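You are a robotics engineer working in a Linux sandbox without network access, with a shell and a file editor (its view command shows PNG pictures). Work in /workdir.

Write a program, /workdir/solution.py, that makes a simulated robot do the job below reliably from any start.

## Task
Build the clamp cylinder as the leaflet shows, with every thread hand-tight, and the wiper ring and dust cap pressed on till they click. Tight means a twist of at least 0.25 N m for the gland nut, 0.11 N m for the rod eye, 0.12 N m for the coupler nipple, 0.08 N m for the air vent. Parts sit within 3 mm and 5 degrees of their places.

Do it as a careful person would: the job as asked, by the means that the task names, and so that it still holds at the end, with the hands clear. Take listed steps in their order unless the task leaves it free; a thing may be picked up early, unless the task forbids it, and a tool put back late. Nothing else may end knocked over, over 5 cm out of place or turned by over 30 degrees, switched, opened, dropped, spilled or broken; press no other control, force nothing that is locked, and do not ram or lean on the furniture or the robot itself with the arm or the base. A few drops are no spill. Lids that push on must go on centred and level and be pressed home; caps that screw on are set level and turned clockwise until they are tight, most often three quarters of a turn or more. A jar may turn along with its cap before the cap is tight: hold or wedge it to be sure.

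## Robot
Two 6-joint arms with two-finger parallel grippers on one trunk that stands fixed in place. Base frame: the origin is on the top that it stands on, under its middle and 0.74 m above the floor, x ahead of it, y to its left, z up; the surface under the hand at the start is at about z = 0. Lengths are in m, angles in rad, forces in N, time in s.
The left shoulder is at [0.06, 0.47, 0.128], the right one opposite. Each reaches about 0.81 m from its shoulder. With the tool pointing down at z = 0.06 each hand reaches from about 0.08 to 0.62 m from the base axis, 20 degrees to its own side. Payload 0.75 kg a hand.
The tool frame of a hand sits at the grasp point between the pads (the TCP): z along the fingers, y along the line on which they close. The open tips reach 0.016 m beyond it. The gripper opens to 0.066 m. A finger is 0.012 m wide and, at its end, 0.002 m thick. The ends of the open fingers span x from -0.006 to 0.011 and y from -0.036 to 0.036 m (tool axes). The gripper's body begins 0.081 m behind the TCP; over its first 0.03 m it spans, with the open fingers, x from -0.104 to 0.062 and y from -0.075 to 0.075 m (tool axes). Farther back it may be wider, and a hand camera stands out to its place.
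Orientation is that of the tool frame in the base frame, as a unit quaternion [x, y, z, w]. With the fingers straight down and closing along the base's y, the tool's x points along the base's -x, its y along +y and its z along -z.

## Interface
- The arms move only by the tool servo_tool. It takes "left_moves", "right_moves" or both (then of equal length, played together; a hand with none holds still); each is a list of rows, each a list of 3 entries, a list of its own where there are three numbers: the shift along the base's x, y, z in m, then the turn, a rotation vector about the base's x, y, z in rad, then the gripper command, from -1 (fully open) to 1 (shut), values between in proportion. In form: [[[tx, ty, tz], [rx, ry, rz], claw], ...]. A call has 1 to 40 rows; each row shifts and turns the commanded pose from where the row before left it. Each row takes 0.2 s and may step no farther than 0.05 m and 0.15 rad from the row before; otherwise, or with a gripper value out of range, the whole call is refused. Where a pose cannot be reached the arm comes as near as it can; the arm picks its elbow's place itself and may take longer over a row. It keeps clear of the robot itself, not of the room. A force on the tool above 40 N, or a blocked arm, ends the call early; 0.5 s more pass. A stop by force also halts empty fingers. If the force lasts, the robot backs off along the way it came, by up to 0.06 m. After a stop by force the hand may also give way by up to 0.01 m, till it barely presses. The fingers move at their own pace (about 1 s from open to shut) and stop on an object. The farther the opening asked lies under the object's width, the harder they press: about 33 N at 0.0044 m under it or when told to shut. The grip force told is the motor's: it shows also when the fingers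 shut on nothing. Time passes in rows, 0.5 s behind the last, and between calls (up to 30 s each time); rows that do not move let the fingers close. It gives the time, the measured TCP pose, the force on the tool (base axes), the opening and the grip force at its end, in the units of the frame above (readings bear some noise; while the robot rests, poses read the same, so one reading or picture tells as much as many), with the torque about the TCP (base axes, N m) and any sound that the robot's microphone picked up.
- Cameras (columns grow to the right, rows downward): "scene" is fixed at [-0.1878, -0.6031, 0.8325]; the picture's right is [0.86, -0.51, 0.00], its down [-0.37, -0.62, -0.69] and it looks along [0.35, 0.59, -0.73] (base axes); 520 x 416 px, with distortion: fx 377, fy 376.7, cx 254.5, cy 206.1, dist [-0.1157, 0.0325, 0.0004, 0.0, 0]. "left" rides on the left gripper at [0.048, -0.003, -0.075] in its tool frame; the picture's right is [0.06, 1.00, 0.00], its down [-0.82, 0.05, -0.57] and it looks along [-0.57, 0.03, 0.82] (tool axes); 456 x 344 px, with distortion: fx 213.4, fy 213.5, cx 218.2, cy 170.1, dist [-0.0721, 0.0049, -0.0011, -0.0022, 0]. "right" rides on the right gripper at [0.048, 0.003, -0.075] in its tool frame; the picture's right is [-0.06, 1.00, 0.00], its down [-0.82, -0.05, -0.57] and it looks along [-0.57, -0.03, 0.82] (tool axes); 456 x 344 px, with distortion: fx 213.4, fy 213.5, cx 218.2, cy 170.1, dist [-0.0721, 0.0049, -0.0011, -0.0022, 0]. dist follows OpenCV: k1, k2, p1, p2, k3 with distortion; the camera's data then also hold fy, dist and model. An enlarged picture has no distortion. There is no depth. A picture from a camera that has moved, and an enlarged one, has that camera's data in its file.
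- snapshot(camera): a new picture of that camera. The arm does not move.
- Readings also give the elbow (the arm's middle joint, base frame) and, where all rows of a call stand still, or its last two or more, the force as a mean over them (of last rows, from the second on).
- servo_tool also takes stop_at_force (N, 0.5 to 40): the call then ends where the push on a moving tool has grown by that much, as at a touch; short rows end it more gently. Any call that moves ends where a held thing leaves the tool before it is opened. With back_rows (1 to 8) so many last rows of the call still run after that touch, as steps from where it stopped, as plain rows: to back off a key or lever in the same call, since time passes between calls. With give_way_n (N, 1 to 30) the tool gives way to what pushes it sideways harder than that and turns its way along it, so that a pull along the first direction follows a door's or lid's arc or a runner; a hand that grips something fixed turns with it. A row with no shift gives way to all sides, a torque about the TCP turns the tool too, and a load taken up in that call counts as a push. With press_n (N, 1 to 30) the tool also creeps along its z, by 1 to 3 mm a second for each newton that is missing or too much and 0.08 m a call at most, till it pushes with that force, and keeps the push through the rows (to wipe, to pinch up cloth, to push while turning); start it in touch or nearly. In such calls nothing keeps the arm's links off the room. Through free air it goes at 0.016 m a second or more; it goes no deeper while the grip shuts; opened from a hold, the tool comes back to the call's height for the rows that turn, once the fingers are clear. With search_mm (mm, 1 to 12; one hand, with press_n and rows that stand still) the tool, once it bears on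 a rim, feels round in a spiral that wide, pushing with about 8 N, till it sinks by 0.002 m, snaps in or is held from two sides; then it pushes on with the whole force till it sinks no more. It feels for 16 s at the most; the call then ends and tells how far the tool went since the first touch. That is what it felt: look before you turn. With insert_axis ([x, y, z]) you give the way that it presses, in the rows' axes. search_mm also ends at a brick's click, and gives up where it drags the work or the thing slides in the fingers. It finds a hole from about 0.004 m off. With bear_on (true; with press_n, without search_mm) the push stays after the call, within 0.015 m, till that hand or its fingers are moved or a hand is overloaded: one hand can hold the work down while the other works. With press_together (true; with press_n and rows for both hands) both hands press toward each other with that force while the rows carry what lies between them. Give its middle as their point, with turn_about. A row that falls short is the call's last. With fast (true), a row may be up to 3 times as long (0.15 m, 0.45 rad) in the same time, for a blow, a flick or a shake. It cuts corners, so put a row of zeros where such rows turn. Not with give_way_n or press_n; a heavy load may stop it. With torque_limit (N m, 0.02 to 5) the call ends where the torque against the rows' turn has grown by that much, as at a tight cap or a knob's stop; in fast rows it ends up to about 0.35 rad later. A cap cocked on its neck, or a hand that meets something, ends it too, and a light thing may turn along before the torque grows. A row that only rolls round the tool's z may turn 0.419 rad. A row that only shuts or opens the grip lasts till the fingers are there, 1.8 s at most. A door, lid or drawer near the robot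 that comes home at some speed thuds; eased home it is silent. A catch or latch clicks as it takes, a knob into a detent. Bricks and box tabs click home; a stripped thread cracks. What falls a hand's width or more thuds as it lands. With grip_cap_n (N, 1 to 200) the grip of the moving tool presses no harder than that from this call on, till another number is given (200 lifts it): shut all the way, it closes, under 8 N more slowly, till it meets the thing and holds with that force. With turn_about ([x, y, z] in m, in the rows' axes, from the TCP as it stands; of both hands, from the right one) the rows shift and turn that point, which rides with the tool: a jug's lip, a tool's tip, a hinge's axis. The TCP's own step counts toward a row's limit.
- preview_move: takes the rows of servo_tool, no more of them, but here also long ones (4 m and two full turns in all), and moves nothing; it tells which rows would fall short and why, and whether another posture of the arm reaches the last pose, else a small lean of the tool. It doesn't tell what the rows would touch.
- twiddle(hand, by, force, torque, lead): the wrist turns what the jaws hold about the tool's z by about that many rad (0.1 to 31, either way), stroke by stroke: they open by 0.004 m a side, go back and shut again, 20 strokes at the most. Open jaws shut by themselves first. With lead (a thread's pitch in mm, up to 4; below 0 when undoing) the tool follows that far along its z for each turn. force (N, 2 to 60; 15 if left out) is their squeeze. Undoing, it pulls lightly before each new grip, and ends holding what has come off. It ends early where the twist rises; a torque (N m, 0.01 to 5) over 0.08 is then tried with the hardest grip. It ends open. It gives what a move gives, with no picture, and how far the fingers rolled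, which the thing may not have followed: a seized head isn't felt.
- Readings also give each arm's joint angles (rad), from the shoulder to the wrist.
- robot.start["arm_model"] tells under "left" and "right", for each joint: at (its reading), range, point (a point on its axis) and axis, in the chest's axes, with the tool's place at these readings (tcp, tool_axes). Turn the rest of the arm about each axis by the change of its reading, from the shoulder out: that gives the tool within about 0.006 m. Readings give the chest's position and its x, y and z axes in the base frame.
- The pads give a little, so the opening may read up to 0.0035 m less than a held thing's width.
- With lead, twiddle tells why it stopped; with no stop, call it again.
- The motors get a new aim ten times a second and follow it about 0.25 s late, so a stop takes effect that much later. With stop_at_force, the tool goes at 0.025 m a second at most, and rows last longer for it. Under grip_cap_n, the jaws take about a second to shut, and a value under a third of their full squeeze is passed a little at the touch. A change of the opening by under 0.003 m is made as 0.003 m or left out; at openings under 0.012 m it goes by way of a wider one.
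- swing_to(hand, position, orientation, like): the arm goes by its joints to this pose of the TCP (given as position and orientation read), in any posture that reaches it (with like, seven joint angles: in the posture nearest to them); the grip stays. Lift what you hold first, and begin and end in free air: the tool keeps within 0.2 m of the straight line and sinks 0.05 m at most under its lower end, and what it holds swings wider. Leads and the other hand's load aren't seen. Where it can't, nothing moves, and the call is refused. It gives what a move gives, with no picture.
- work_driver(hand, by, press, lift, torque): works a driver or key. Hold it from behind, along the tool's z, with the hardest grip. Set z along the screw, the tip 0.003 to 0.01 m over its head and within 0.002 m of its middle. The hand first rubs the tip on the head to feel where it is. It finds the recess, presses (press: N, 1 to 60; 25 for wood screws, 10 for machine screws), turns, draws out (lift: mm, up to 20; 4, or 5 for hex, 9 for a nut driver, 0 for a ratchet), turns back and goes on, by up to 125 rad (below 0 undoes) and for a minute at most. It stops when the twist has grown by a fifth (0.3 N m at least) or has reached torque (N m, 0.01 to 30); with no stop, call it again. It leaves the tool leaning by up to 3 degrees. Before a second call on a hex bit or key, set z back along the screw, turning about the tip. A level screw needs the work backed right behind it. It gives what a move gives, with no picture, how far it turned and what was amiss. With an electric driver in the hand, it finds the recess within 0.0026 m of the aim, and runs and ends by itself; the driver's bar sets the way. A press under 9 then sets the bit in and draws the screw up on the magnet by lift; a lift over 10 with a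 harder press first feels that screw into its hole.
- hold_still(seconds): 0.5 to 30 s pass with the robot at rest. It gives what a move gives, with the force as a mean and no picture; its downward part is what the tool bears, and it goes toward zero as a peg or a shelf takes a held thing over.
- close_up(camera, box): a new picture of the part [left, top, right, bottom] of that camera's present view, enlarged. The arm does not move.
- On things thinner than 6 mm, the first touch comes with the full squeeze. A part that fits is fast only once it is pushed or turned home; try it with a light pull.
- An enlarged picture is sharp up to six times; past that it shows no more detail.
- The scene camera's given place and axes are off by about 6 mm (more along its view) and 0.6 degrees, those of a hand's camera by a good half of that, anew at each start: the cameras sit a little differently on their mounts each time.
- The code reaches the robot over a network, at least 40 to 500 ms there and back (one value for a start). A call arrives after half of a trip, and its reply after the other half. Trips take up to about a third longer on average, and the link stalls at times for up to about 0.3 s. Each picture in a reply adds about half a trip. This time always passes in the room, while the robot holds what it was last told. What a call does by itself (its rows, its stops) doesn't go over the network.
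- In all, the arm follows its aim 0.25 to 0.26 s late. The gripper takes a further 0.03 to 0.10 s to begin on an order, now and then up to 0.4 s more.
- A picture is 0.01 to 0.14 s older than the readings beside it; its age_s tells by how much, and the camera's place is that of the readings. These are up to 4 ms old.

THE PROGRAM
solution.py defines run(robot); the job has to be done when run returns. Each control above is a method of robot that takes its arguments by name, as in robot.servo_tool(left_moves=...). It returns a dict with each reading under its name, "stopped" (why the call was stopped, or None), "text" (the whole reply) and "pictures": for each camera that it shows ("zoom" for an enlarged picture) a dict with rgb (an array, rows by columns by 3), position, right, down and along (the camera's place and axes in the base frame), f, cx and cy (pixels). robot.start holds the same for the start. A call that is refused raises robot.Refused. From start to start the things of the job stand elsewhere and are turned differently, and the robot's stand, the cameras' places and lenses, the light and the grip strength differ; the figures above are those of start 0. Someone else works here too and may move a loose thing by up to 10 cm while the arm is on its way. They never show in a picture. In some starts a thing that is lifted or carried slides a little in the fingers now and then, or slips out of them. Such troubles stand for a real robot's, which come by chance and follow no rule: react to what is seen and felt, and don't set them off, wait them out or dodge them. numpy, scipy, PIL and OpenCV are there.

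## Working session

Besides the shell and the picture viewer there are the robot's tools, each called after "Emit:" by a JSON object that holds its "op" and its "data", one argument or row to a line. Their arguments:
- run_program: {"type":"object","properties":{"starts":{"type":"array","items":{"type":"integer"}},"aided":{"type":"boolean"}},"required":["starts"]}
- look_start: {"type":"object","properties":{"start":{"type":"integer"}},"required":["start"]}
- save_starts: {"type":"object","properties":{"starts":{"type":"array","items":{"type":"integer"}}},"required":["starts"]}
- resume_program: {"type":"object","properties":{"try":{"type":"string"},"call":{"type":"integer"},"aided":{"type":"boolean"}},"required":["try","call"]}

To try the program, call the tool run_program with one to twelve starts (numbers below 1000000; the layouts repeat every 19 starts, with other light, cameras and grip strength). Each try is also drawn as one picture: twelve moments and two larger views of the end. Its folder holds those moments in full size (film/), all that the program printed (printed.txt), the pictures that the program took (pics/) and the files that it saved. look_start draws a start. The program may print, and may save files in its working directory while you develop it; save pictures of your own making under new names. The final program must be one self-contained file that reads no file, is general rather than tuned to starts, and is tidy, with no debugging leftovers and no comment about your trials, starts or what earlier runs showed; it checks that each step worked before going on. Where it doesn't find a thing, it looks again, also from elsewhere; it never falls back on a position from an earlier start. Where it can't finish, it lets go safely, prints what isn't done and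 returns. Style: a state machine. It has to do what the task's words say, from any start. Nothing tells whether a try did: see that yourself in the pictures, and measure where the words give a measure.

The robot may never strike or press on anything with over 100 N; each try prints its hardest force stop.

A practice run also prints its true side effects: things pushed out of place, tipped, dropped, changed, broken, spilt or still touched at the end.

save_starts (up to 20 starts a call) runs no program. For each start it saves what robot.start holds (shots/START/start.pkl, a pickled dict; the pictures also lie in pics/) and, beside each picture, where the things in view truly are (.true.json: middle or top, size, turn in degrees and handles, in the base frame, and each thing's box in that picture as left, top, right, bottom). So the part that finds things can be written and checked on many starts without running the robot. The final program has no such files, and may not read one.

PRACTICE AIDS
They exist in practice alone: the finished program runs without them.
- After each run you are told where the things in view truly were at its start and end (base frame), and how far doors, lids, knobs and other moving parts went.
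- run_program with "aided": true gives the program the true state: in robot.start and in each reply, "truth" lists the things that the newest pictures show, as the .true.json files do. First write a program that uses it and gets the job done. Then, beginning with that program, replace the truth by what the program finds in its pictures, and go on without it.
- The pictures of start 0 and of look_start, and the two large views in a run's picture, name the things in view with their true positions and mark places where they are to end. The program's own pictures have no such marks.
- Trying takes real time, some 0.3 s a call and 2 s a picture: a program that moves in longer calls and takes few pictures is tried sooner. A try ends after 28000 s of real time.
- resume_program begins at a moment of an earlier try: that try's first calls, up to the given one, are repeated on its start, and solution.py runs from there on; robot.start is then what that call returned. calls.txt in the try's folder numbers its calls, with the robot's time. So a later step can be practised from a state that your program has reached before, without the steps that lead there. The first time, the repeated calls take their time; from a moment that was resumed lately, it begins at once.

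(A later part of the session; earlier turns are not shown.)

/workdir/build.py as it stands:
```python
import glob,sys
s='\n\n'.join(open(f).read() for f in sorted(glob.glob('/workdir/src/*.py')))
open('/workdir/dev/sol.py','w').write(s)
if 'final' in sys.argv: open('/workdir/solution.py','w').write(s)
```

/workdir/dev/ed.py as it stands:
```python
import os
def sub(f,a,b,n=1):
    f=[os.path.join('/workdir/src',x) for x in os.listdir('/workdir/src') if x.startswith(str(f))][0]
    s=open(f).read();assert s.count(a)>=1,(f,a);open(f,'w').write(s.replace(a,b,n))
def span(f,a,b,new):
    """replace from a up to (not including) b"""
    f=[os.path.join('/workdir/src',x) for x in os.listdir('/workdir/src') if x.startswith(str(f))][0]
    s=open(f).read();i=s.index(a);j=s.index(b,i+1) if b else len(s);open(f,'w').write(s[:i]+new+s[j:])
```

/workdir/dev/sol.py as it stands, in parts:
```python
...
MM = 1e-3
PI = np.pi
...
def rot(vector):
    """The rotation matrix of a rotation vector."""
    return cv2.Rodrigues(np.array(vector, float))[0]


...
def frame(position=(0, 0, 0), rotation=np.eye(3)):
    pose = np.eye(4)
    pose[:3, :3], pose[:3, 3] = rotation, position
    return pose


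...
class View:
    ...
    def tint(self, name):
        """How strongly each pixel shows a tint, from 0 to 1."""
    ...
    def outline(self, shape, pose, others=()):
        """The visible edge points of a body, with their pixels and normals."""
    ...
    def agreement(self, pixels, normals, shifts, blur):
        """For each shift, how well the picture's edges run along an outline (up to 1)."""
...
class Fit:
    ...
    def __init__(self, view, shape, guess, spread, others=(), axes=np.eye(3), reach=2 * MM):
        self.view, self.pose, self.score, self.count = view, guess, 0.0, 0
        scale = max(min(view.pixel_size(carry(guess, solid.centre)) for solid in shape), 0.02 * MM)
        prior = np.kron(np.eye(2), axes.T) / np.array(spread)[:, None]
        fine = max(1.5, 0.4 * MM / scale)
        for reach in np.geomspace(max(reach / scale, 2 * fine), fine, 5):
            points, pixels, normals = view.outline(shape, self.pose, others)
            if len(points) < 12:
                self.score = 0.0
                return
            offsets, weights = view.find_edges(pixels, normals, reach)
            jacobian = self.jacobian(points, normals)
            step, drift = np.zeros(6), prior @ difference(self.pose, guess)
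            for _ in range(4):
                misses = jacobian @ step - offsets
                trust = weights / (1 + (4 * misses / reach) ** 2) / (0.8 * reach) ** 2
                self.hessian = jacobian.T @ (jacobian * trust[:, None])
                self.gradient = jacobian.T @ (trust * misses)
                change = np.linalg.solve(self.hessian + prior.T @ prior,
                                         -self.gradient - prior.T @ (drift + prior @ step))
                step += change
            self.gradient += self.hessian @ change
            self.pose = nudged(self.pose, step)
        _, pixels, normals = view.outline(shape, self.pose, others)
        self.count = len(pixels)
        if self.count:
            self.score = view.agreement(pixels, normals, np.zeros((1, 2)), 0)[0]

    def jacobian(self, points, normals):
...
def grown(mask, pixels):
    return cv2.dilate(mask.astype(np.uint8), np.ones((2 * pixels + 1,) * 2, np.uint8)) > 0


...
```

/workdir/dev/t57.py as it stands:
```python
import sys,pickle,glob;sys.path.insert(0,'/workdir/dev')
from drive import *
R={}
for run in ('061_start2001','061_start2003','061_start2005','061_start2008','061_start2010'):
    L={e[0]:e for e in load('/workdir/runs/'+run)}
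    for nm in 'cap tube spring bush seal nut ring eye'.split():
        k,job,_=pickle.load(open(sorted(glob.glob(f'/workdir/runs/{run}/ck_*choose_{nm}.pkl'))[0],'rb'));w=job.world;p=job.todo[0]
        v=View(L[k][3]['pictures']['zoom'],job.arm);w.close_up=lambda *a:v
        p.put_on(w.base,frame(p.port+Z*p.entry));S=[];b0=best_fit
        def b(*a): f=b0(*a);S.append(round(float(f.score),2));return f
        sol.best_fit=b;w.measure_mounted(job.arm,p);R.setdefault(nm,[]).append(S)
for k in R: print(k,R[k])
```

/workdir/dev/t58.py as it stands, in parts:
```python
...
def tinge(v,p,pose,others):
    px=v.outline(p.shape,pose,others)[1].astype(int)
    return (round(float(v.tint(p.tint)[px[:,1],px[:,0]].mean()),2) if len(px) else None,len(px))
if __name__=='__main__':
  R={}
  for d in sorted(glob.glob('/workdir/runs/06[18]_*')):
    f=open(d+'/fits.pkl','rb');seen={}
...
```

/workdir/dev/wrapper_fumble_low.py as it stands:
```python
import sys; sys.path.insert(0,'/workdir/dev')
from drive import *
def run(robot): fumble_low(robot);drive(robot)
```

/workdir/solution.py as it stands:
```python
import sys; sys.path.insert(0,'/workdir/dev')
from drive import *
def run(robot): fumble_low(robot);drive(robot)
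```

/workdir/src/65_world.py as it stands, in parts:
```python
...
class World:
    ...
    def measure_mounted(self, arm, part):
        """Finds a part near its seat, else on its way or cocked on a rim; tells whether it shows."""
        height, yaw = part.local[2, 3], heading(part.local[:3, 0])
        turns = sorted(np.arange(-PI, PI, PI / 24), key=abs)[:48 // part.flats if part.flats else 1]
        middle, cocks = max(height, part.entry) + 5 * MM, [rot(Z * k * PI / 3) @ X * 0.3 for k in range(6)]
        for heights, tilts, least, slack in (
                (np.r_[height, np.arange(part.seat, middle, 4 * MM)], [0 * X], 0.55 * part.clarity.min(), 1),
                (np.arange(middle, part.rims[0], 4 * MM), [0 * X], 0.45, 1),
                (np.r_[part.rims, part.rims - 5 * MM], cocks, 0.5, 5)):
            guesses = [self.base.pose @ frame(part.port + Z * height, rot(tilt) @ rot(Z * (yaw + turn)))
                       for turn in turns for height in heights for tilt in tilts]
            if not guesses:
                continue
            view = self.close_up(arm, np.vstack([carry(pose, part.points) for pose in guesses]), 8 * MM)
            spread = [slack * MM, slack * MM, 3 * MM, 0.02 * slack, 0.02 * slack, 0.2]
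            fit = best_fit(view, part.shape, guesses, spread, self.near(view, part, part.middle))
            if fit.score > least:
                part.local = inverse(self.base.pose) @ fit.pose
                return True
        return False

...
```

```bash
cd /workdir/dev; ls -d ../runs/06*/fits.pkl | cut -d/ -f3 | tr '\n' ' '; sed -i 's#06\[18\]_\*#06[19]_*#' t58.py; time python3 t58.py
```

```text
060_start110 060_start111 060_start112 060_start113 060_start114 060_start115 060_start116 060_start117 060_start118 061_start2001 061_start2002 061_start2003 061_start2004 061_start2005 061_start2006 061_start2007 061_start2008 061_start2009 061_start2010 062_start2006 065_start2006 066_start1 066_start12 066_start16 066_start3 066_start5 066_start8 067_start11 067_start14 067_start18 067_start2 067_start7 069_start2012 069_start2017 069_start2018 069_start2020 air vent [0.53, 0.53, 0.54, 0.56, 0.57, 0.58, 0.59, 0.59, 0.59, 0.59, 0.61, 0.61, 0.66, 0.67] 
    e [0.58, 0.65, 0.66, 0.67, 0.67, 0.67, 0.68, 0.7, 0.72, 0.73, 0.74, 0.74, 0.75, 0.76]
coupler nipple [0.69, 0.79, 0.86, 0.86, 0.87, 0.89, 0.89, 0.89, 0.9, 0.92, 0.92, 0.93, 0.95, 0.96] 
    e [0.61, 0.61, 0.64, 0.65, 0.66, 0.66, 0.68, 0.7, 0.72, 0.72, 0.72, 0.73, 0.75, 0.76]
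dust cap [0.45, 0.45, 0.46, 0.47, 0.47, 0.49, 0.52, 0.53, 0.56, 0.56, 0.59, 0.59, 0.6, 0.6] 
    e [0.78, 0.79, 0.81, 0.82, 0.83, 0.83, 0.84, 0.84, 0.84, 0.85, 0.85, 0.85, 0.89, 0.9]
piston rod [0.61, 0.63, 0.66, 0.66, 0.66, 0.67, 0.67, 0.68, 0.69, 0.7, 0.82, 0.83, 0.89] 
    e [0.07, 0.65, 0.66, 0.67, 0.67, 0.68, 0.69, 0.69, 0.69, 0.69, 0.71, 0.71, 0.74]
stop tube [0.76, 0.82, 0.83, 0.86, 0.91, 0.92, 0.92, 0.93, 0.98, 0.98, 0.99, 0.99] 
    e [0.55, 0.57, 0.58, 0.64, 0.64, 0.66, 0.66, 0.68, 0.7, 0.72, 0.74, 0.74]
return spring [0.58, 0.61, 0.63, 0.65, 0.65, 0.67, 0.72, 0.73, 0.73, 0.74, 0.74, 0.84] 
    e [0.37, 0.41, 0.42, 0.45, 0.48, 0.48, 0.53, 0.54, 0.54, 0.58, 0.6, 0.61]
guide bush [0.17, 0.28, 0.39, 0.41, 0.43, 0.5, 0.52, 0.54, 0.61, 0.63, 0.82, 0.9] 
    e [0.72, 0.73, 0.76, 0.77, 0.78, 0.78, 0.8, 0.83, 0.83, 0.85, 0.86, 0.91]
rod seal [0.11, 0.48, 0.53, 0.61, 0.61, 0.64, 0.65, 0.66, 0.68, 0.71, 0.72, 0.74] 
    e [0.0, 0.72, 0.76, 0.78, 0.79, 0.81, 0.85, 0.85, 0.85, 0.85, 0.86, 0.91]
gland nut [0.6, 0.61, 0.64, 0.66, 0.66, 0.68, 0.71, 0.72, 0.78, 0.78, 0.8, 0.82] 
    e [0.72, 0.76, 0.77, 0.77, 0.77, 0.78, 0.78, 0.79, 0.8, 0.8, 0.82, 0.83]
wiper ring [0.93, 0.93, 0.94, 0.95, 0.97, 0.97, 0.97, 0.98, 0.98, 0.98, 1.0, 1.0] 
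    e [0.03, 0.61, 0.65, 0.67, 0.68, 0.7, 0.7, 0.7, 0.74, 0.74, 0.74, 0.82]
rod eye [0.55, 0.57, 0.58, 0.63, 0.66, 0.68, 0.69, 0.72, 0.75, 0.77, 0.79, 0.88] 
    e [0.62, 0.66, 0.66, 0.67, 0.67, 0.68, 0.68, 0.69, 0.72, 0.73, 0.74, 0.75]
absent cap [(0.0, 176), (0.0, 176), (0.0, 176), (0.0, 176), (0.0, 175)]
absent tube [(0.88, 58), (0.67, 60), (0.85, 57), (0.86, 51), (0.63, 56)]
absent spring [(0.23, 136), (0.16, 122), (0.16, 123), (0.22, 132), (0.19, 136)]
absent bush [(0.0, 134), (0.0, 137), (0.0, 138), (0.0, 139), (0.0, 139)]
absent seal [(0.0, 125), (0.0, 138), (0.0, 130), (0.0, 139), (0.0, 136)]
real	0m9.057s
user	0m11.556s
sys	0m0.294s
```

```bash
cd /workdir/dev; sed -i 's#v.tint(p.tint)\[px#grown(v.tint(p.tint)>float(sys.argv[1]),int(sys.argv[2]))[px#; s#print(k,sorted(x\[0\] or 0 for x in R\[k\]),.*#print(k,sorted(x[0] or 0 for x in R[k]))#' t58.py; for a in "0.5 3" "0.9 3"; do echo $a; python3 t58.py $a | grep -v 'nipple\|rod \[\|tube\|nut\|wiper\|eye'; done
```

```text
0.5 3
air vent [0.97, 0.97, 0.99, 1.0, 1.0, 1.0, 1.0, 1.0, 1.0, 1.0, 1.0, 1.0, 1.0, 1.0]
dust cap [0.69, 0.84, 0.87, 0.89, 0.89, 0.89, 0.9, 0.9, 0.91, 0.92, 0.92, 0.92, 0.94, 0.97]
return spring [0.82, 0.84, 0.89, 0.9, 0.91, 0.92, 0.97, 0.97, 0.97, 0.97, 0.99, 0.99]
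guide bush [0.74, 0.75, 0.84, 0.9, 0.91, 0.92, 0.96, 0.97, 0.99, 0.99, 1.0, 1.0]
rod seal [0.14, 0.83, 0.87, 0.98, 0.98, 0.98, 0.99, 0.99, 1.0, 1.0, 1.0, 1.0]
absent cap [(0.0, 176), (0.0, 176), (0.0, 176), (0.0, 176), (0.0, 175)]
absent spring [(0.08, 136), (0.01, 122), (0.02, 123), (0.0, 132), (0.05, 136)]
absent bush [(0.0, 134), (0.0, 137), (0.0, 138), (0.0, 139), (0.0, 139)]
absent seal [(0.0, 125), (0.0, 138), (0.0, 130), (0.0, 139), (0.0, 136)]
0.9 3
air vent [0.86, 0.95, 0.98, 0.99, 0.99, 0.99, 1.0, 1.0, 1.0, 1.0, 1.0, 1.0, 1.0, 1.0]
dust cap [0.65, 0.76, 0.78, 0.81, 0.82, 0.83, 0.83, 0.84, 0.84, 0.84, 0.87, 0.87, 0.88, 0.89]
return spring [0.69, 0.76, 0.77, 0.78, 0.8, 0.84, 0.85, 0.85, 0.9, 0.94, 0.95, 0.95]
guide bush [0.61, 0.69, 0.83, 0.85, 0.86, 0.89, 0.92, 0.92, 0.94, 0.95, 1.0, 1.0]
rod seal [0.12, 0.81, 0.83, 0.96, 0.97, 0.98, 0.98, 0.98, 0.98, 0.98, 0.99, 0.99]
absent cap [(0.0, 176), (0.0, 176), (0.0, 176), (0.0, 176), (0.0, 175)]
absent spring [(0.0, 136), (0.0, 122), (0.0, 123), (0.0, 132), (0.0, 136)]
absent bush [(0.0, 134), (0.0, 137), (0.0, 138), (0.0, 139), (0.0, 139)]
absent seal [(0.0, 125), (0.0, 138), (0.0, 130), (0.0, 139), (0.0, 136)]
```

```bash
cd /workdir/dev; python3 - <<'E'
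from ed import *
sub(50,'''        _, pixels, normals = view.outline(shape, self.pose, others)
        self.count = len(pixels)
        if self.count:
            self.score = view.agreement(pixels, normals, np.zeros((1, 2)), 0)[0]
''','''        _, self.pixels, normals = view.outline(shape, self.pose, others)
        self.count = len(self.pixels)
        if self.count:
            self.score = view.agreement(self.pixels, normals, np.zeros((1, 2)), 0)[0]

    def tinged(self, tint):
        """The share of the outline that runs by a tint."""
        u, v = self.pixels.astype(int).T
        return grown(self.view.tint(tint) > 0.5, 3)[v, u].mean()
''')
span(65,'        middle, cocks = max(height, part.entry)','            guesses = [self.base.pose @ frame(part.port + Z * height, rot(tilt)','''        middle, clarity = max(height, part.entry) + 5 * MM, part.clarity.min()
        level, cocks = [np.zeros(3)], [rot(Z * k * PI / 3) @ X * 0.3 for k in range(6)]
        for heights, tilts, least, slack in (
                (np.r_[height, np.arange(part.seat, middle, 4 * MM)], level, 0.55 * clarity, 1),
                (np.arange(middle, part.rims[0], 4 * MM), level, 0.73 * clarity, 1),
                (np.r_[part.rims, part.rims - 5 * MM], cocks, 0.55 if part.sinks else 0.42, 5)):
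''')
sub(65,'            if fit.score > least:\n','            if fit.score > least and fit.tinged(part.tint) > 0.3:\n')
E
cd ..; python3 build.py; cd dev; time python3 t56.py; time python3 t57.py
```

```text
604 rod seal True [0.1, 0.29, 0.62] [  0.6  -0.6 160.6] [  45.5 -386.2  921.3]
604 gland nut False [0.12, 0.15, 0.21] [  0.    0.  105.5] [   0.    0. 1000.]
604 wiper ring True [0.08, 0.25, 0.45] [  2.4   0.4 150.2] [ -22.5 -404.1  914.4]
975 wiper ring True [0.22, 0.34, 0.45] [  0.8  -1.7 156.3] [-254.6  -50.1  965.8]
1045 wiper ring True [0.05, 0.34, 0.47] [  0.1  -1.7 156. ] [-204.5  -20.5  978.7]
272 coupler nipple False [0.04, 0.02, 0.05] [74.  0. 48.] [   0.    0. 1000.]
cap [[0.09, 0.05, 0.2], [0.03, -0.02, 0.06], [0.09, 0.08, 0.12], [0.08, 0.09, 0.25], [0.14, 0.05, 0.18]]
tube [[0.19, 0.36, 0.25], [0.18, 0.53, 0.45], [0.19, 0.41, 0.41], [0.12, 0.44, 0.45], [0.12, 0.43, 0.46]]
spring [[0.24, 0.09, 0.36], [0.29, 0.1, 0.23], [0.31, 0.19, 0.28], [0.37, 0.11, 0.4], [0.39, 0.16, 0.29]]
bush [[0.71, 0.44, 0.34], [0.63, 0.38, 0.31], [0.44, 0.44, 0.41], [0.49, 0.41, 0.35], [0.68, 0.36, 0.39]]
seal [[0.09, 0.12, 0.05], [0.19, 0.11, 0.09], [0.16, 0.16, 0.15], [0.2, 0.19, 0.24], [0.25, 0.17, 0.15]]
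nut [[0.11, 0.09, 0.32], [0.08, 0.17, 0.26], [0.16, 0.15, 0.24], [0.11, 0.09, 0.15], [0.13, 0.15, 0.26]]
ring [[0.3, 0.21, 0.22], [0.29, 0.08, 0.13], [0.27, 0.11, 0.12], [0.26, 0.1, 0.3], [0.31, 0.13, 0.13]]
eye [[0.04, -0.0, 0.16], [0.2, 0.21, 0.33], [0.1, 0.14, 0.2], [0.01, 0.09, 0.15], [0.19, 0.23, 0.27]]
real	0m33.623s
user	0m44.061s
sys	0m0.268s

real	2m58.004s
user	3m56.851s
sys	0m0.195s
```

```bash
cd /workdir; cp dev/wrapper_fumble_low.py solution.py
```

```text
(no output)
```

Emit:
{"op": "run_program", "data": {
  "starts": [2017,2018,3001,3002,3003,3004]
}}

```text
start 2017: the program ran to its end; ended at 1732 s after 1015 calls; force stops 0; side effects: none; picture: runs/070_start2017/film.png
truly, at the start (base frame, m): cylinder body middle [0.12, 0.099, 0.056], turned 79.0 degrees; piston rod middle [0.248, 0.113, 0.08], turned -116.0 degrees; stop tube middle [0.254, 0.195, 0.015], turned 157.0 degrees; return spring middle [0.199, 0.318, 0.027], turned 142.0 degrees; guide bush middle [0.286, 0.46, 0.011], turned 23.0 degrees; rod seal middle [0.097, 0.33, 0.004], turned 89.0 degrees; coupler nipple middle [0.11, -0.309, 0.011], turned -35.0 degrees; air vent middle [0.252, 0.038, 0.009], turned 62.0 degrees; dust cap middle [0.226, -0.218, 0.011], turned 9.0 degrees; gland nut middle [0.148, -0.065, 0.02], turned -61.0 degrees; wiper ring middle [0.263, -0.118, 0.006], turned 118.0 degrees; rod eye middle [-0.002, -0.296, 0.011], turned 94.0 degrees; leaflet middle [0.47, 0.273, 0.133], turned -89.0 degrees; fitting holder middle [0.1, -0.225, 0.01], turned -90.0 degrees
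truly, at the end (base frame, m): cylinder body middle [0.119, 0.106, 0.056], turned 78.0 degrees; piston rod middle [0.116, 0.095, 0.104], turned 36.0 degrees; guide bush middle [0.117, 0.095, 0.109], turned -40.0 degrees; air vent middle [0.104, 0.036, 0.095], turned 88.0 degrees; dust cap middle [0.132, 0.167, 0.077], turned -28.0 degrees; gland nut middle [0.117, 0.095, 0.119], turned 97.0 degrees; wiper ring middle [0.117, 0.095, 0.139], turned 102.0 degrees; rod eye middle [0.116, 0.095, 0.195], turned -103.0 degrees; leaflet middle [0.47, 0.273, 0.133], turned -89.0 degrees; fitting holder middle [0.1, -0.225, 0.01], turned -90.0 degrees
insert: fumbled
insert: fumbled
insert: fumbled
approach: the dust cap has slid in the fingers
insert: fumbled
insert: the stop tube has slipped from the fingers
insert: fumbled
insert: fumbled
insert: fumbled
insert: the rod seal has slipped from the fingers
insert: fumbled
insert: fumbled
insert: fumbled
The cylinder is built.

start 2018: the program ran to its end; ended at 2163 s after 1123 calls; force stops 0; side effects: none; picture: runs/070_start2018/film.png
truly, at the start (base frame, m): cylinder body middle [0.048, 0.177, 0.056], turned -81.0 degrees; piston rod middle [0.307, 0.1, 0.08], turned -133.0 degrees; stop tube middle [0.226, 0.18, 0.015], turned -12.0 degrees; return spring middle [0.244, 0.312, 0.027], turned 4.0 degrees; guide bush middle [0.148, 0.28, 0.011], turned 10.0 degrees; rod seal middle [0.185, -0.028, 0.004], turned 64.0 degrees; coupler nipple middle [0.194, -0.444, 0.011], turned -144.0 degrees; air vent middle [0.233, -0.074, 0.009], turned -91.0 degrees; dust cap middle [0.324, -0.259, 0.011], turned -84.0 degrees; gland nut middle [0.273, -0.002, 0.02], turned -167.0 degrees; wiper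 ring middle [0.388, -0.315, 0.006], turned -151.0 degrees; rod eye middle [0.13, -0.345, 0.011], turned -103.0 degrees; leaflet middle [0.484, 0.212, 0.133], turned -86.0 degrees; fitting holder middle [0.1, -0.225, 0.01], turned -90.0 degrees
truly, at the end (base frame, m): cylinder body middle [0.049, 0.19, 0.056], turned -83.0 degrees; piston rod middle [0.047, 0.202, 0.104], turned -167.0 degrees; guide bush middle [0.047, 0.202, 0.109], turned -13.0 degrees; rod seal middle [0.048, 0.202, 0.166], turned 50.0 degrees; dust cap middle [0.056, 0.128, 0.076], turned -70.0 degrees; gland nut middle [0.046, 0.201, 0.161], turned -43.0 degrees; wiper ring middle [0.388, -0.315, 0.006], turned -151.0 degrees; leaflet middle [0.484, 0.212, 0.133], turned -86.0 degrees; fitting holder middle [0.1, -0.225, 0.01], turned -90.0 degrees
insert: the air vent catches on its way
approach: the air vent has slid in the fingers
insert: the air vent catches on its way
check: the air vent is not in its place
choose: the air vent is nowhere to be seen
insert: fumbled
insert: the piston rod has slipped from the fingers
insert: fumbled
insert: fumbled
regrip: the fingers did not close on the return spring
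insert: the guide bush has slipped from the fingers
insert: fumbled
insert: the rod seal has slipped from the fingers
insert: the rod seal has slipped from the fingers
regrip: the fingers did not close on the rod seal
insert: the rod seal has slipped from the fingers
insert: the rod seal has slipped from the fingers
regrip: the fingers did not close on the rod seal
insert: the rod seal has slipped from the fingers
insert: the rod seal has slipped from the fingers
insert: the rod seal has slipped from the fingers
SKIPPED rod seal
insert: fumbled
check: the gland nut is not in its place
choose: the gland nut is nowhere to be seen
check: the gland nut is not in its place
choose: the gland nut is nowhere to be seen
check: the gland nut is not in its place
choose: the gland nut is nowhere to be seen
check: the gland nut is not in its place
choose: the gland nut is nowhere to be seen
check: the gland nut is not in its place
choose: the gland nut is nowhere to be seen
check: the gland nut is not in its place
SKIPPED gland nut
The cylinder is built.

start 3001: the program ran to its end; ended at 2090 s after 1087 calls; force stops 5, the hardest at 65 N; side effects: none; picture: runs/070_start3001/film.png
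truly, at the start (base frame, m): cylinder body middle [0.237, -0.069, 0.056], turned -25.0 degrees; piston rod middle [0.085, 0.034, 0.08], turned 169.0 degrees; stop tube middle [0.286, 0.18, 0.015], turned -157.0 degrees; return spring middle [0.303, 0.082, 0.027], turned 64.0 degrees; guide bush middle [0.219, 0.198, 0.011], turned -122.0 degrees; rod seal middle [0.179, 0.105, 0.004], turned -89.0 degrees; coupler nipple middle [0.232, 0.107, 0.011], turned -32.0 degrees; air vent middle [0.255, -0.388, 0.009], turned 174.0 degrees; dust cap middle [0.338, -0.187, 0.011], turned 115.0 degrees; gland nut middle [0.145, -0.355, 0.02], turned 26.0 degrees; wiper ring middle [0.09, -0.068, 0.006], turned -103.0 degrees; rod eye middle [0.219, -0.215, 0.011], turned 35.0 degrees; leaflet middle [0.483, 0.087, 0.133], turned -80.0 degrees; fitting holder middle [0.1, -0.225, 0.01], turned -90.0 degrees
truly, at the end (base frame, m): cylinder body middle [0.33, -0.185, 0.056], turned -50.0 degrees; piston rod middle [0.323, -0.176, 0.104], turned 81.0 degrees; return spring middle [0.324, -0.175, 0.071], turned -149.0 degrees; guide bush middle [0.323, -0.176, 0.109], turned 165.0 degrees; rod seal middle [0.323, -0.176, 0.124], turned 121.0 degrees; coupler nipple middle [0.371, -0.233, 0.063], turned 79.0 degrees; air vent middle [0.284, -0.13, 0.095], turned 154.0 degrees; dust cap middle [0.371, -0.233, 0.076], turned 96.0 degrees; gland nut middle [0.323, -0.176, 0.119], turned -129.0 degrees; wiper ring middle [0.323, -0.176, 0.139], turned 131.0 degrees; rod eye middle [0.323, -0.176, 0.195], turned -49.0 degrees; fitting holder middle [0.1, -0.225, 0.01], turned -90.0 degrees
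insert: fumbled
approach: the air vent has slid in the fingers
insert: fumbled
insert: fumbled
pick: the return spring is not where it was
pick: the return spring is not where it was
insert: the return spring has slipped from the fingers
insert: fumbled
insert: fumbled
approach: the rod seal has slid in the fingers
stop_over: stopped in row 13 (right hand): the force on the tool passed its limit at 62 N (the readings are from after the stop); the commanded pose is now the measured one
stop_over: stopped in row 4 (right hand): the force on the tool passed its limit at 65 N (the readings are from after the stop); the commanded pose is now the measured one
stop_over: stopped in row 4 (right hand): the force on the tool passed its limit at 57 N (the readings are from after the stop); the commanded pose is now the measured one
stop_over: stopped in row 5 (right hand): the force on the tool passed its limit at 54 N (the readings are from after the stop); the commanded pose is now the measured one
stop_over: stopped in row 5 (right hand): the force on the tool passed its limit at 48 N (the readings are from after the stop); the commanded pose is now the measured one
SKIPPED rod seal
approach: the cylinder body is not where it was
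insert: the gland nut has slipped from the fingers
insert: the wiper ring has slipped from the fingers
insert: fumbled
approach: the rod eye has slid in the fingers
The cylinder is built.

start 3002: the program ran to its end; ended at 1550 s after 873 calls; force stops 0; side effects: none; picture: runs/070_start3002/film.png
truly, at the start (base frame, m): cylinder body middle [0.146, 0.085, 0.056], turned 169.0 degrees; piston rod middle [0.275, 0.221, 0.08], turned 23.0 degrees; stop tube middle [0.133, 0.175, 0.015], turned 11.0 degrees; return spring middle [0.21, 0.484, 0.027], turned 54.0 degrees; guide bush middle [0.249, 0.354, 0.011], turned -60.0 degrees; rod seal middle [-0.016, 0.342, 0.004], turned 60.0 degrees; coupler nipple middle [0.318, -0.318, 0.011], turned 7.0 degrees; air vent middle [0.004, -0.335, 0.009], turned -106.0 degrees; dust cap middle [0.288, -0.42, 0.011], turned 97.0 degrees; gland nut middle [0.314, -0.064, 0.02], turned 106.0 degrees; wiper ring middle [0.204, -0.043, 0.006], turned 122.0 degrees; rod eye middle [0.039, -0.128, 0.011], turned -89.0 degrees; leaflet middle [0.489, 0.137, 0.133], turned -97.0 degrees; fitting holder middle [0.1, -0.225, 0.01], turned -90.0 degrees
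truly, at the end (base frame, m): cylinder body middle [0.147, 0.091, 0.056], turned 170.0 degrees; piston rod middle [0.158, 0.089, 0.104], turned -105.0 degrees; stop tube middle [0.158, 0.089, 0.059], turned 127.0 degrees; return spring middle [0.159, 0.089, 0.071], turned -114.0 degrees; guide bush middle [0.158, 0.089, 0.109], turned -105.0 degrees; coupler nipple middle [0.085, 0.101, 0.063], turned 72.0 degrees; air vent middle [0.217, 0.079, 0.095], turned 96.0 degrees; dust cap middle [0.085, 0.101, 0.076], turned 118.0 degrees; gland nut middle [0.158, 0.089, 0.119], turned -9.0 degrees; wiper ring middle [0.158, 0.089, 0.139], turned 111.0 degrees; rod eye middle [0.158, 0.089, 0.195], turned -10.0 degrees; leaflet middle [0.489, 0.137, 0.133], turned -97.0 degrees; fitting holder middle [0.1, -0.225, 0.01], turned -90.0 degrees
insert: fumbled
approach: stopped in row 3 (left hand): the held thing left the tool; the commanded pose is now the measured one
insert: fumbled
pick: the dust cap is not where it was
insert: fumbled
insert: the dust cap has slipped from the fingers
insert: fumbled
insert: the stop tube has slipped from the fingers
insert: the return spring has slipped from the fingers
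insert: the guide bush has slipped from the fingers
insert: fumbled
insert: fumbled
insert: fumbled
insert: fumbled
approach: the rod eye has slid in the fingers
The cylinder is built.

start 3003: the program ran to its end; ended at 1825 s after 1099 calls; force stops 0; side effects: none; picture: runs/070_start3003/film.png
truly, at the start (base frame, m): cylinder body middle [0.425, -0.159, 0.056], turned 62.0 degrees; piston rod middle [0.196, 0.27, 0.08], turned 32.0 degrees; stop tube middle [0.181, -0.031, 0.015], turned -26.0 degrees; return spring middle [0.02, 0.154, 0.027], turned 31.0 degrees; guide bush middle [0.278, 0.397, 0.011], turned 74.0 degrees; rod seal middle [0.078, 0.144, 0.004], turned -89.0 degrees; coupler nipple middle [0.251, 0.066, 0.011], turned 114.0 degrees; air vent middle [0.139, -0.128, 0.009], turned 122.0 degrees; dust cap middle [0.177, -0.309, 0.011], turned -146.0 degrees; gland nut middle [0.239, -0.109, 0.02], turned 86.0 degrees; wiper ring middle [0.205, -0.437, 0.006], turned -74.0 degrees; rod eye middle [0.02, -0.19, 0.011], turned 79.0 degrees; leaflet middle [0.471, 0.235, 0.133], turned -89.0 degrees; fitting holder middle [0.1, -0.225, 0.01], turned -90.0 degrees
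truly, at the end (base frame, m): cylinder body middle [0.423, -0.16, 0.056], turned 61.0 degrees; piston rod middle [0.417, -0.17, 0.104], turned 166.0 degrees; return spring middle [0.417, -0.171, 0.071], turned -133.0 degrees; guide bush middle [0.418, -0.17, 0.109], turned 0.0 degrees; rod seal middle [0.417, -0.17, 0.124], turned 62.0 degrees; coupler nipple middle [0.453, -0.105, 0.063], turned -150.0 degrees; air vent middle [0.389, -0.223, 0.095], turned -46.0 degrees; dust cap middle [0.453, -0.105, 0.076], turned -87.0 degrees; gland nut middle [0.418, -0.17, 0.119], turned -134.0 degrees; wiper ring middle [0.418, -0.17, 0.139], turned -48.0 degrees; rod eye middle [0.417, -0.17, 0.195], turned -118.0 degrees; leaflet middle [0.471, 0.235, 0.133], turned -89.0 degrees; fitting holder middle [0.1, -0.225, 0.01], turned -90.0 degrees
insert: fumbled
check: the air vent is not in its place
insert: fumbled
approach: the coupler nipple has slid in the fingers
insert: fumbled
insert: fumbled
insert: fumbled
insert: fumbled
insert: fumbled
insert: fumbled
insert: the wiper ring has slipped from the fingers
set_down: stopped in row 1 (right hand): the held thing left the tool; the commanded pose is now the measured one
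insert: fumbled
approach: the rod eye has slid in the fingers
The cylinder is built.

start 3004: the program ran to its end; ended at 1796 s after 996 calls; force stops 0; side effects: none; picture: runs/070_start3004/film.png
truly, at the start (base frame, m): cylinder body middle [0.125, -0.046, 0.056], turned -103.0 degrees; piston rod middle [0.064, 0.305, 0.08], turned -123.0 degrees; stop tube middle [0.289, 0.328, 0.015], turned -139.0 degrees; return spring middle [0.208, 0.27, 0.027], turned -102.0 degrees; guide bush middle [0.316, 0.149, 0.011], turned 169.0 degrees; rod seal middle [0.219, 0.007, 0.004], turned 9.0 degrees; coupler nipple middle [0.318, -0.021, 0.011], turned -120.0 degrees; air vent middle [0.211, -0.285, 0.009], turned -71.0 degrees; dust cap middle [0.1, -0.336, 0.011], turned -80.0 degrees; gland nut middle [0.386, -0.252, 0.02], turned 179.0 degrees; wiper ring middle [0.255, -0.088, 0.006], turned -62.0 degrees; rod eye middle [0.021, -0.238, 0.011], turned 21.0 degrees; leaflet middle [0.507, 0.202, 0.133], turned -88.0 degrees; fitting holder middle [0.1, -0.225, 0.01], turned -90.0 degrees
truly, at the end (base frame, m): cylinder body middle [0.123, -0.05, 0.056], turned -105.0 degrees; piston rod middle [0.126, -0.04, 0.104], turned -130.0 degrees; stop tube middle [0.126, -0.039, 0.059], turned 28.0 degrees; return spring middle [0.125, -0.041, 0.071], turned 96.0 degrees; guide bush middle [0.126, -0.039, 0.109], turned 163.0 degrees; rod seal middle [0.126, -0.039, 0.124], turned -120.0 degrees; dust cap middle [0.107, -0.111, 0.076], turned -77.0 degrees; gland nut middle [0.126, -0.039, 0.119], turned 20.0 degrees; wiper ring middle [0.126, -0.039, 0.139], turned -51.0 degrees; rod eye middle [0.126, -0.04, 0.195], turned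 75.0 degrees; leaflet middle [0.507, 0.202, 0.133], turned -88.0 degrees; fitting holder middle [0.1, -0.225, 0.01], turned -90.0 degrees
insert: fumbled
insert: fumbled
approach: the coupler nipple has slid in the fingers
insert: fumbled
approach: the dust cap has slid in the fingers
insert: fumbled
insert: fumbled
insert: fumbled
insert: the guide bush has slipped from the fingers
insert: fumbled
insert: fumbled
insert: fumbled
insert: fumbled
The cylinder is built.
```

```bash
cd /workdir/runs/070_start3001; n=$(grep -n 'FUMBLE rod seal' dbg.txt | cut -d: -f1); sed -n "$((n-14)),$((n+75))p" dbg.txt | cut -c1-210
```

```text
     lower to 170.0 True [  1.   -0.4 169.3]
   576 t1065 servo r 1  [229.6 -73.4 189.8] F -2 -6 -2 Tz 0.02 roll -0.105 gap 28.1 34   
   577 t1066 servo r 1  [229.7 -72.7 189.9] F -3 -8 -2 Tz -0.05 roll -0.105 gap 28.1 33   
   578 t1067 servo r 1  [229.3 -71.4 190.3] F -3 -7 -2 Tz -0.08 roll -0.112 gap 28.1 33   
   579 t1068 servo r 1  [229.4 -71.4 190.3] F -0 1 0 Tz 0.07 roll -0.112 gap 28.1 33   
     settled True [ 0.8 -0.8 -0.7  1.5 -1.2 -4.2] -> [-0.4  0.5 -0.5 -0.5  3.9  4.4] in 4
   580 t1069 servo r 3  [231.3 -70.3 185.3] F 2 4 4 Tz 0.09 roll -0.11 gap 28.1 33   
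   581 t1070 servo r 2  [231.1 -70.7 185. ] F 3 4 8 Tz 0.05 roll -0.108 gap 28.1 33   
   582 t1071 servo r 1  [229.9 -72.5 184.2] F 2 3 7 Tz 0.04 roll -0.103 gap 28.1 33   
     lower to 161.0 False [  0.4  -0.2 163.6]
   583 t1073 servo r 4  [230.9 -72.  176.9] F 2 1 15 Tz 0.03 roll -0.101 gap 28.1 33   
   584 t1074 servo r 2  [228.4 -73.9 166.8] F 0 0 1 Tz 0.02 roll -0.101 gap 36.1 0   
   585 t1075 servo r 1  [227.7 -76.1 168.7] F -1 -3 -3 Tz 0.0 roll -0.101 gap 36.1 0   
   586 t1076 servo r 2  [228.2 -76.3 169. ] F -1 -4 -0 Tz 0.0 roll -0.101 gap 28.1 33   
FUMBLE rod seal row 0 rel [148.2  28.1] True
!! TROUBLE insert fumbled
== recover rod seal call 586 t1076 [226.6 -68.  148.2] tilt 1.7
   587 t1078 servo r 8  [227.6 -76.3 204. ] F -4 -9 -10 Tz 0.06 roll -0.101 gap 28.1 33   
   588 t1080 servo r 4  [227.8 -75.6 218.3] F -5 -9 -12 Tz -0.01 roll -0.101 gap 28.1 33   
== approach rod seal call 588 t1080 [225.9 -67.6 197.3] tilt 2.9
   589 t1082 servo r 4  [231.8 -70.  209. ] F 6 10 -4 Tz 0.0 roll -0.105 gap 28.1 33   
   590 HELD rod seal False e [0.24, 0.19, 0.18, 0.17] n [188, 187] [ 3.3  0.  18.2] axis [  12.4  -12.  -999.9] change [0. 0. 0. 0. 0. 0.] of 60
!! TROUBLE approach the rod seal has slid in the fingers
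== recover rod seal call 590 t1082 [230.3 -61.2 188.2] tilt 0.7
   591 t1087 servo r 1  [230.8 -71.8 211.9] F -2 -4 -11 Tz -0.08 roll -0.105 gap 28.1 33   
   592 t1088 servo r 4  [231.1 -71.4 230.6] F -2 -6 -12 Tz -0.02 roll -0.105 gap 28.1 33   
== stop_over rod seal call 592 t1088 [229.5 -62.7 209.9] tilt 0.6
   593 t1093 servo r 14  [ 327.8 -190.9  152.1] F -2 1 -0 Tz 0.04 roll 0.222 gap 28.1 34 stopped in row 13 (right hand): the force on the tool passed its limit at 62 N (the readings are from after the stop); th
!! TROUBLE stop_over stopped in row 13 (right hand): the force on the tool passed its limit at 62 N (the readings are from after the stop); the commanded pose is now the measured one
== recover rod seal call 593 t1093 [ 330.4 -180.5  132.3] tilt 6.3
   594 t1094 servo r 4  [ 323.6 -191.9  159.8] F -5 -4 -12 Tz 0.02 roll 0.222 gap 28.1 33   
== stop_over rod seal call 594 t1094 [ 326.  -182.   139.8] tilt 4.9
   595 t1096 servo r 6  [ 328.4 -190.2  152.2] F -3 -1 -3 Tz 0.02 roll 0.227 gap 28.1 33 stopped in row 4 (right hand): the force on the tool passed its limit at 65 N (the readings are from after the stop); the
!! TROUBLE stop_over stopped in row 4 (right hand): the force on the tool passed its limit at 65 N (the readings are from after the stop); the commanded pose is now the measured one
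== recover rod seal call 595 t1096 [ 331.1 -179.7  132.5] tilt 6.7
   596 t1098 servo r 4  [ 324.3 -191.9  159. ] F -4 -4 -11 Tz 0.02 roll 0.227 gap 28.1 33   
== stop_over rod seal call 596 t1098 [ 326.7 -181.9  139. ] tilt 5.1
   597 t1100 servo r 6  [ 329.3 -190.1  152.2] F -3 -2 -2 Tz 0.03 roll 0.229 gap 28.1 33 stopped in row 4 (right hand): the force on the tool passed its limit at 57 N (the readings are from after the stop); the
!! TROUBLE stop_over stopped in row 4 (right hand): the force on the tool passed its limit at 57 N (the readings are from after the stop); the commanded pose is now the measured one
== recover rod seal call 597 t1100 [ 332.  -179.6  132.5] tilt 6.4
   598 t1101 servo r 4  [ 325.5 -191.2  159.6] F -4 -2 -9 Tz 0.01 roll 0.229 gap 28.1 34   
== stop_over rod seal call 598 t1101 [ 328.  -181.3  139.6] tilt 4.8
   599 t1103 servo r 6  [ 330.9 -189.6  152.1] F -3 -2 -3 Tz 0.04 roll 0.229 gap 28.1 33 stopped in row 5 (right hand): the force on the tool passed its limit at 54 N (the readings are from after the stop); the
!! TROUBLE stop_over stopped in row 5 (right hand): the force on the tool passed its limit at 54 N (the readings are from after the stop); the commanded pose is now the measured one
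== recover rod seal call 599 t1103 [ 333.6 -179.1  132.3] tilt 6.4
   600 t1105 servo r 4  [ 327.  -191.3  156.8] F -4 -2 -13 Tz -0.03 roll 0.229 gap 28.1 33   
   601 t1106 servo r 4  [ 328.2 -190.4  166.6] F -2 -1 -11 Tz 0.04 roll 0.229 gap 28.1 34   
== stop_over rod seal call 601 t1106 [ 330.6 -180.5  146.6] tilt 4.6
   602 t1108 servo r 6  [ 331.6 -188.5  152.2] F -4 -2 -3 Tz 0.06 roll 0.227 gap 28.1 34 stopped in row 5 (right hand): the force on the tool passed its limit at 48 N (the readings are from after the stop); the
!! TROUBLE stop_over stopped in row 5 (right hand): the force on the tool passed its limit at 48 N (the readings are from after the stop); the commanded pose is now the measured one
== stop rod seal call 602 t1108 [ 334.4 -177.9  132.5] tilt 7.0
   603 t1110 servo r 17 {'stop_at_force': 12} [ 331.3 -188.6  152.3] F -1 -0 -2 Tz 0.02 roll 0.227 gap 28.1 33 stopped in row 2 (right hand): the force on the tool changed by as much as was asked; the commanded
   604 t1112 servo r 2  [ 328.3 -190.1  152.3] F -4 -4 -2 Tz 0.02 roll 0.227 gap 66.0 0   
   605 t1114 servo r 9  [ 330.7 -189.7  196.7] F -0 -2 -3 Tz 0.07 roll 0.234 gap 66.0 0   
   606 t1118 servo r 12  [ 300.3 -466.8  314.7] F 4 1 3 Tz -0.1 roll 0.023 gap 66.0 0   
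SKIPPED rod seal
== choose gland nut call 606 t1118 [ 153.8 -355.6    0. ] tilt 0.0
   plan right yaw 1.05 lean 0 turn 0.0 ease 0.30 gap 66.0 mounts True cpu 0.2
== pick gland nut call 606 t1118 [ 153.8 -355.6    0. ] tilt 0.0
   607 t1122 servo r 15  [ 144.1 -362.6   63.5] F 2 -0 2 Tz 0.13 roll -0.161 gap 66.0 0   
   zoom 608 gland nut q1.07 e0.78 n394 [ 153.4 -355.3   20.4] [-0.5  0.4  0.9  2.8  3.4  0.9]
   609 t1124 servo r 4  [ 145.9 -361.3   37.6] F 2 -0 4 Tz 0.13 roll -0.141 gap 66.0 0   
   610 t1126 servo r 2  [ 143.3 -360.6   28.1] F -0 1 1 Tz -0.04 roll -0.108 gap 66.0 0   
   611 t1127 servo r 1  [ 145.6 -361.4   23.3] F -0 1 2 Tz 0.01 roll -0.131 gap 66.0 0   
     settled True [-1.9  0.9  4.4  1.9 -4.2 -5.9] -> [ 0.3  0.1 -0.2  1.3 -3.6  1.2] in 1
   612 t1128 servo r 2 {'grip_cap_n': 200} [ 145.4 -361.4   23.1] F 1 -0 -0 Tz -0.01 roll -0.131 gap 56.8 33   
   613 t1131 servo r 7  [ 142.4 -363.1   60.7] F 0 -0 -7 Tz -0.01 roll -0.134 gap 56.8 33   
   614 HELD gland nut True e [0.78] n [344] [ 1.  0. 23.] axis [   -2.     -6.9 -1000. ] change [ 0.2 -0.  -0.4 -5.4  0.3  0. ] of 1
== approach gland nut call 614 t1131 [ 151.1 -358.4   38.1] tilt 1.0
   615 t1140 servo r 29  [231.  -75.8 221.7] F -4 -9 -7 Tz -0.04 roll -2.737 gap 56.8 33   
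   616 HELD gland nut True e [0.71] n [336] [ 1.  0. 23.] axis [   -0.7    -7.6 -1000. ] change [-0.   0.   0.  -0.7 -1.3  0. ] of 1
   zoom 617 cylinder body q0.00 e0.00 n397 [241.1 -67.4  56.5] [ 2.3  0.1 -0.   0.7 -0.5 33.2]
!! TROUBLE approach the cylinder body is not where it was
== recover gland nut call 617 t1140 [230.7 -63.3 195.9] tilt 1.3
   618 t1143 servo r 4  [231.8 -74.9 237. ] F -3 -8 -7 Tz -0.01 roll -2.735 gap 56.8 33   
== approach gland nut call 618 t1143 [231.4 -62.3 211.2] tilt 1.3
   619 t1146 servo r 9  [277.7 -98.5 303.5] F 4 8 2 Tz 0.11 roll -2.548 gap 56.8 33   
   621 t1150 servo r 16  [ 240.  -169.7  314. ] F 4 7 1 Tz 0.02 roll -1.035 gap 56.8 33   
   zoom 623 cylinder body q0.41 e0.16 n447 [ 308.5 -153.2   56.5] 
   624 t1156 servo r 13  [ 153.2 -135.9  311.9] F 2 7 1 Tz 0.07 roll 0.541 gap 56.8 33   
   zoom 626 cylinder body q0.96 e0.64 n430 [ 335.6 -180.4   56.4] 
   627 t1164 servo r 18  [ 319.6 -183.   226.1] F 2 2 0 Tz -0.09 roll -1.754 gap 56.8 33   
   628 HELD gland nut True e [0.73] n [336] [ 0.9  0.  23.1] axis [   -0.9    -6.6 -1000. ] change [-0.1  0.   0.1  1.   0.2  0. ] of 1
   zoom 629 cylinder body q1.08 e0.73 n157 [ 335.  -181.    56.8] [-0.7 -0.6  0.3  0.8  5.6  2.4]
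== insert gland nut call 629 t1164 [ 324.9 -172.5  200.9] tilt 0.5
   630 t1167 servo r 4  [ 322.4 -182.7  210.7] F -0 1 -0 Tz -0.05 roll -1.759 gap 56.8 33   
     lower to 187.5 True [  0.4   0.4 185.6]
     settled True [ 0.5 -0.  -1.9  0.1 -0.  -4.7] -> [ 0.5 -0.  -1.9  0.1 -0.  -4.7] in 0
   631 t1168 servo r 2  [ 322.8 -182.5  203.8] F 1 1 1 Tz -0.02 roll -1.763 gap 56.8 32   
     lower to 178.5 True [  0.5   0.7 178.8]
```

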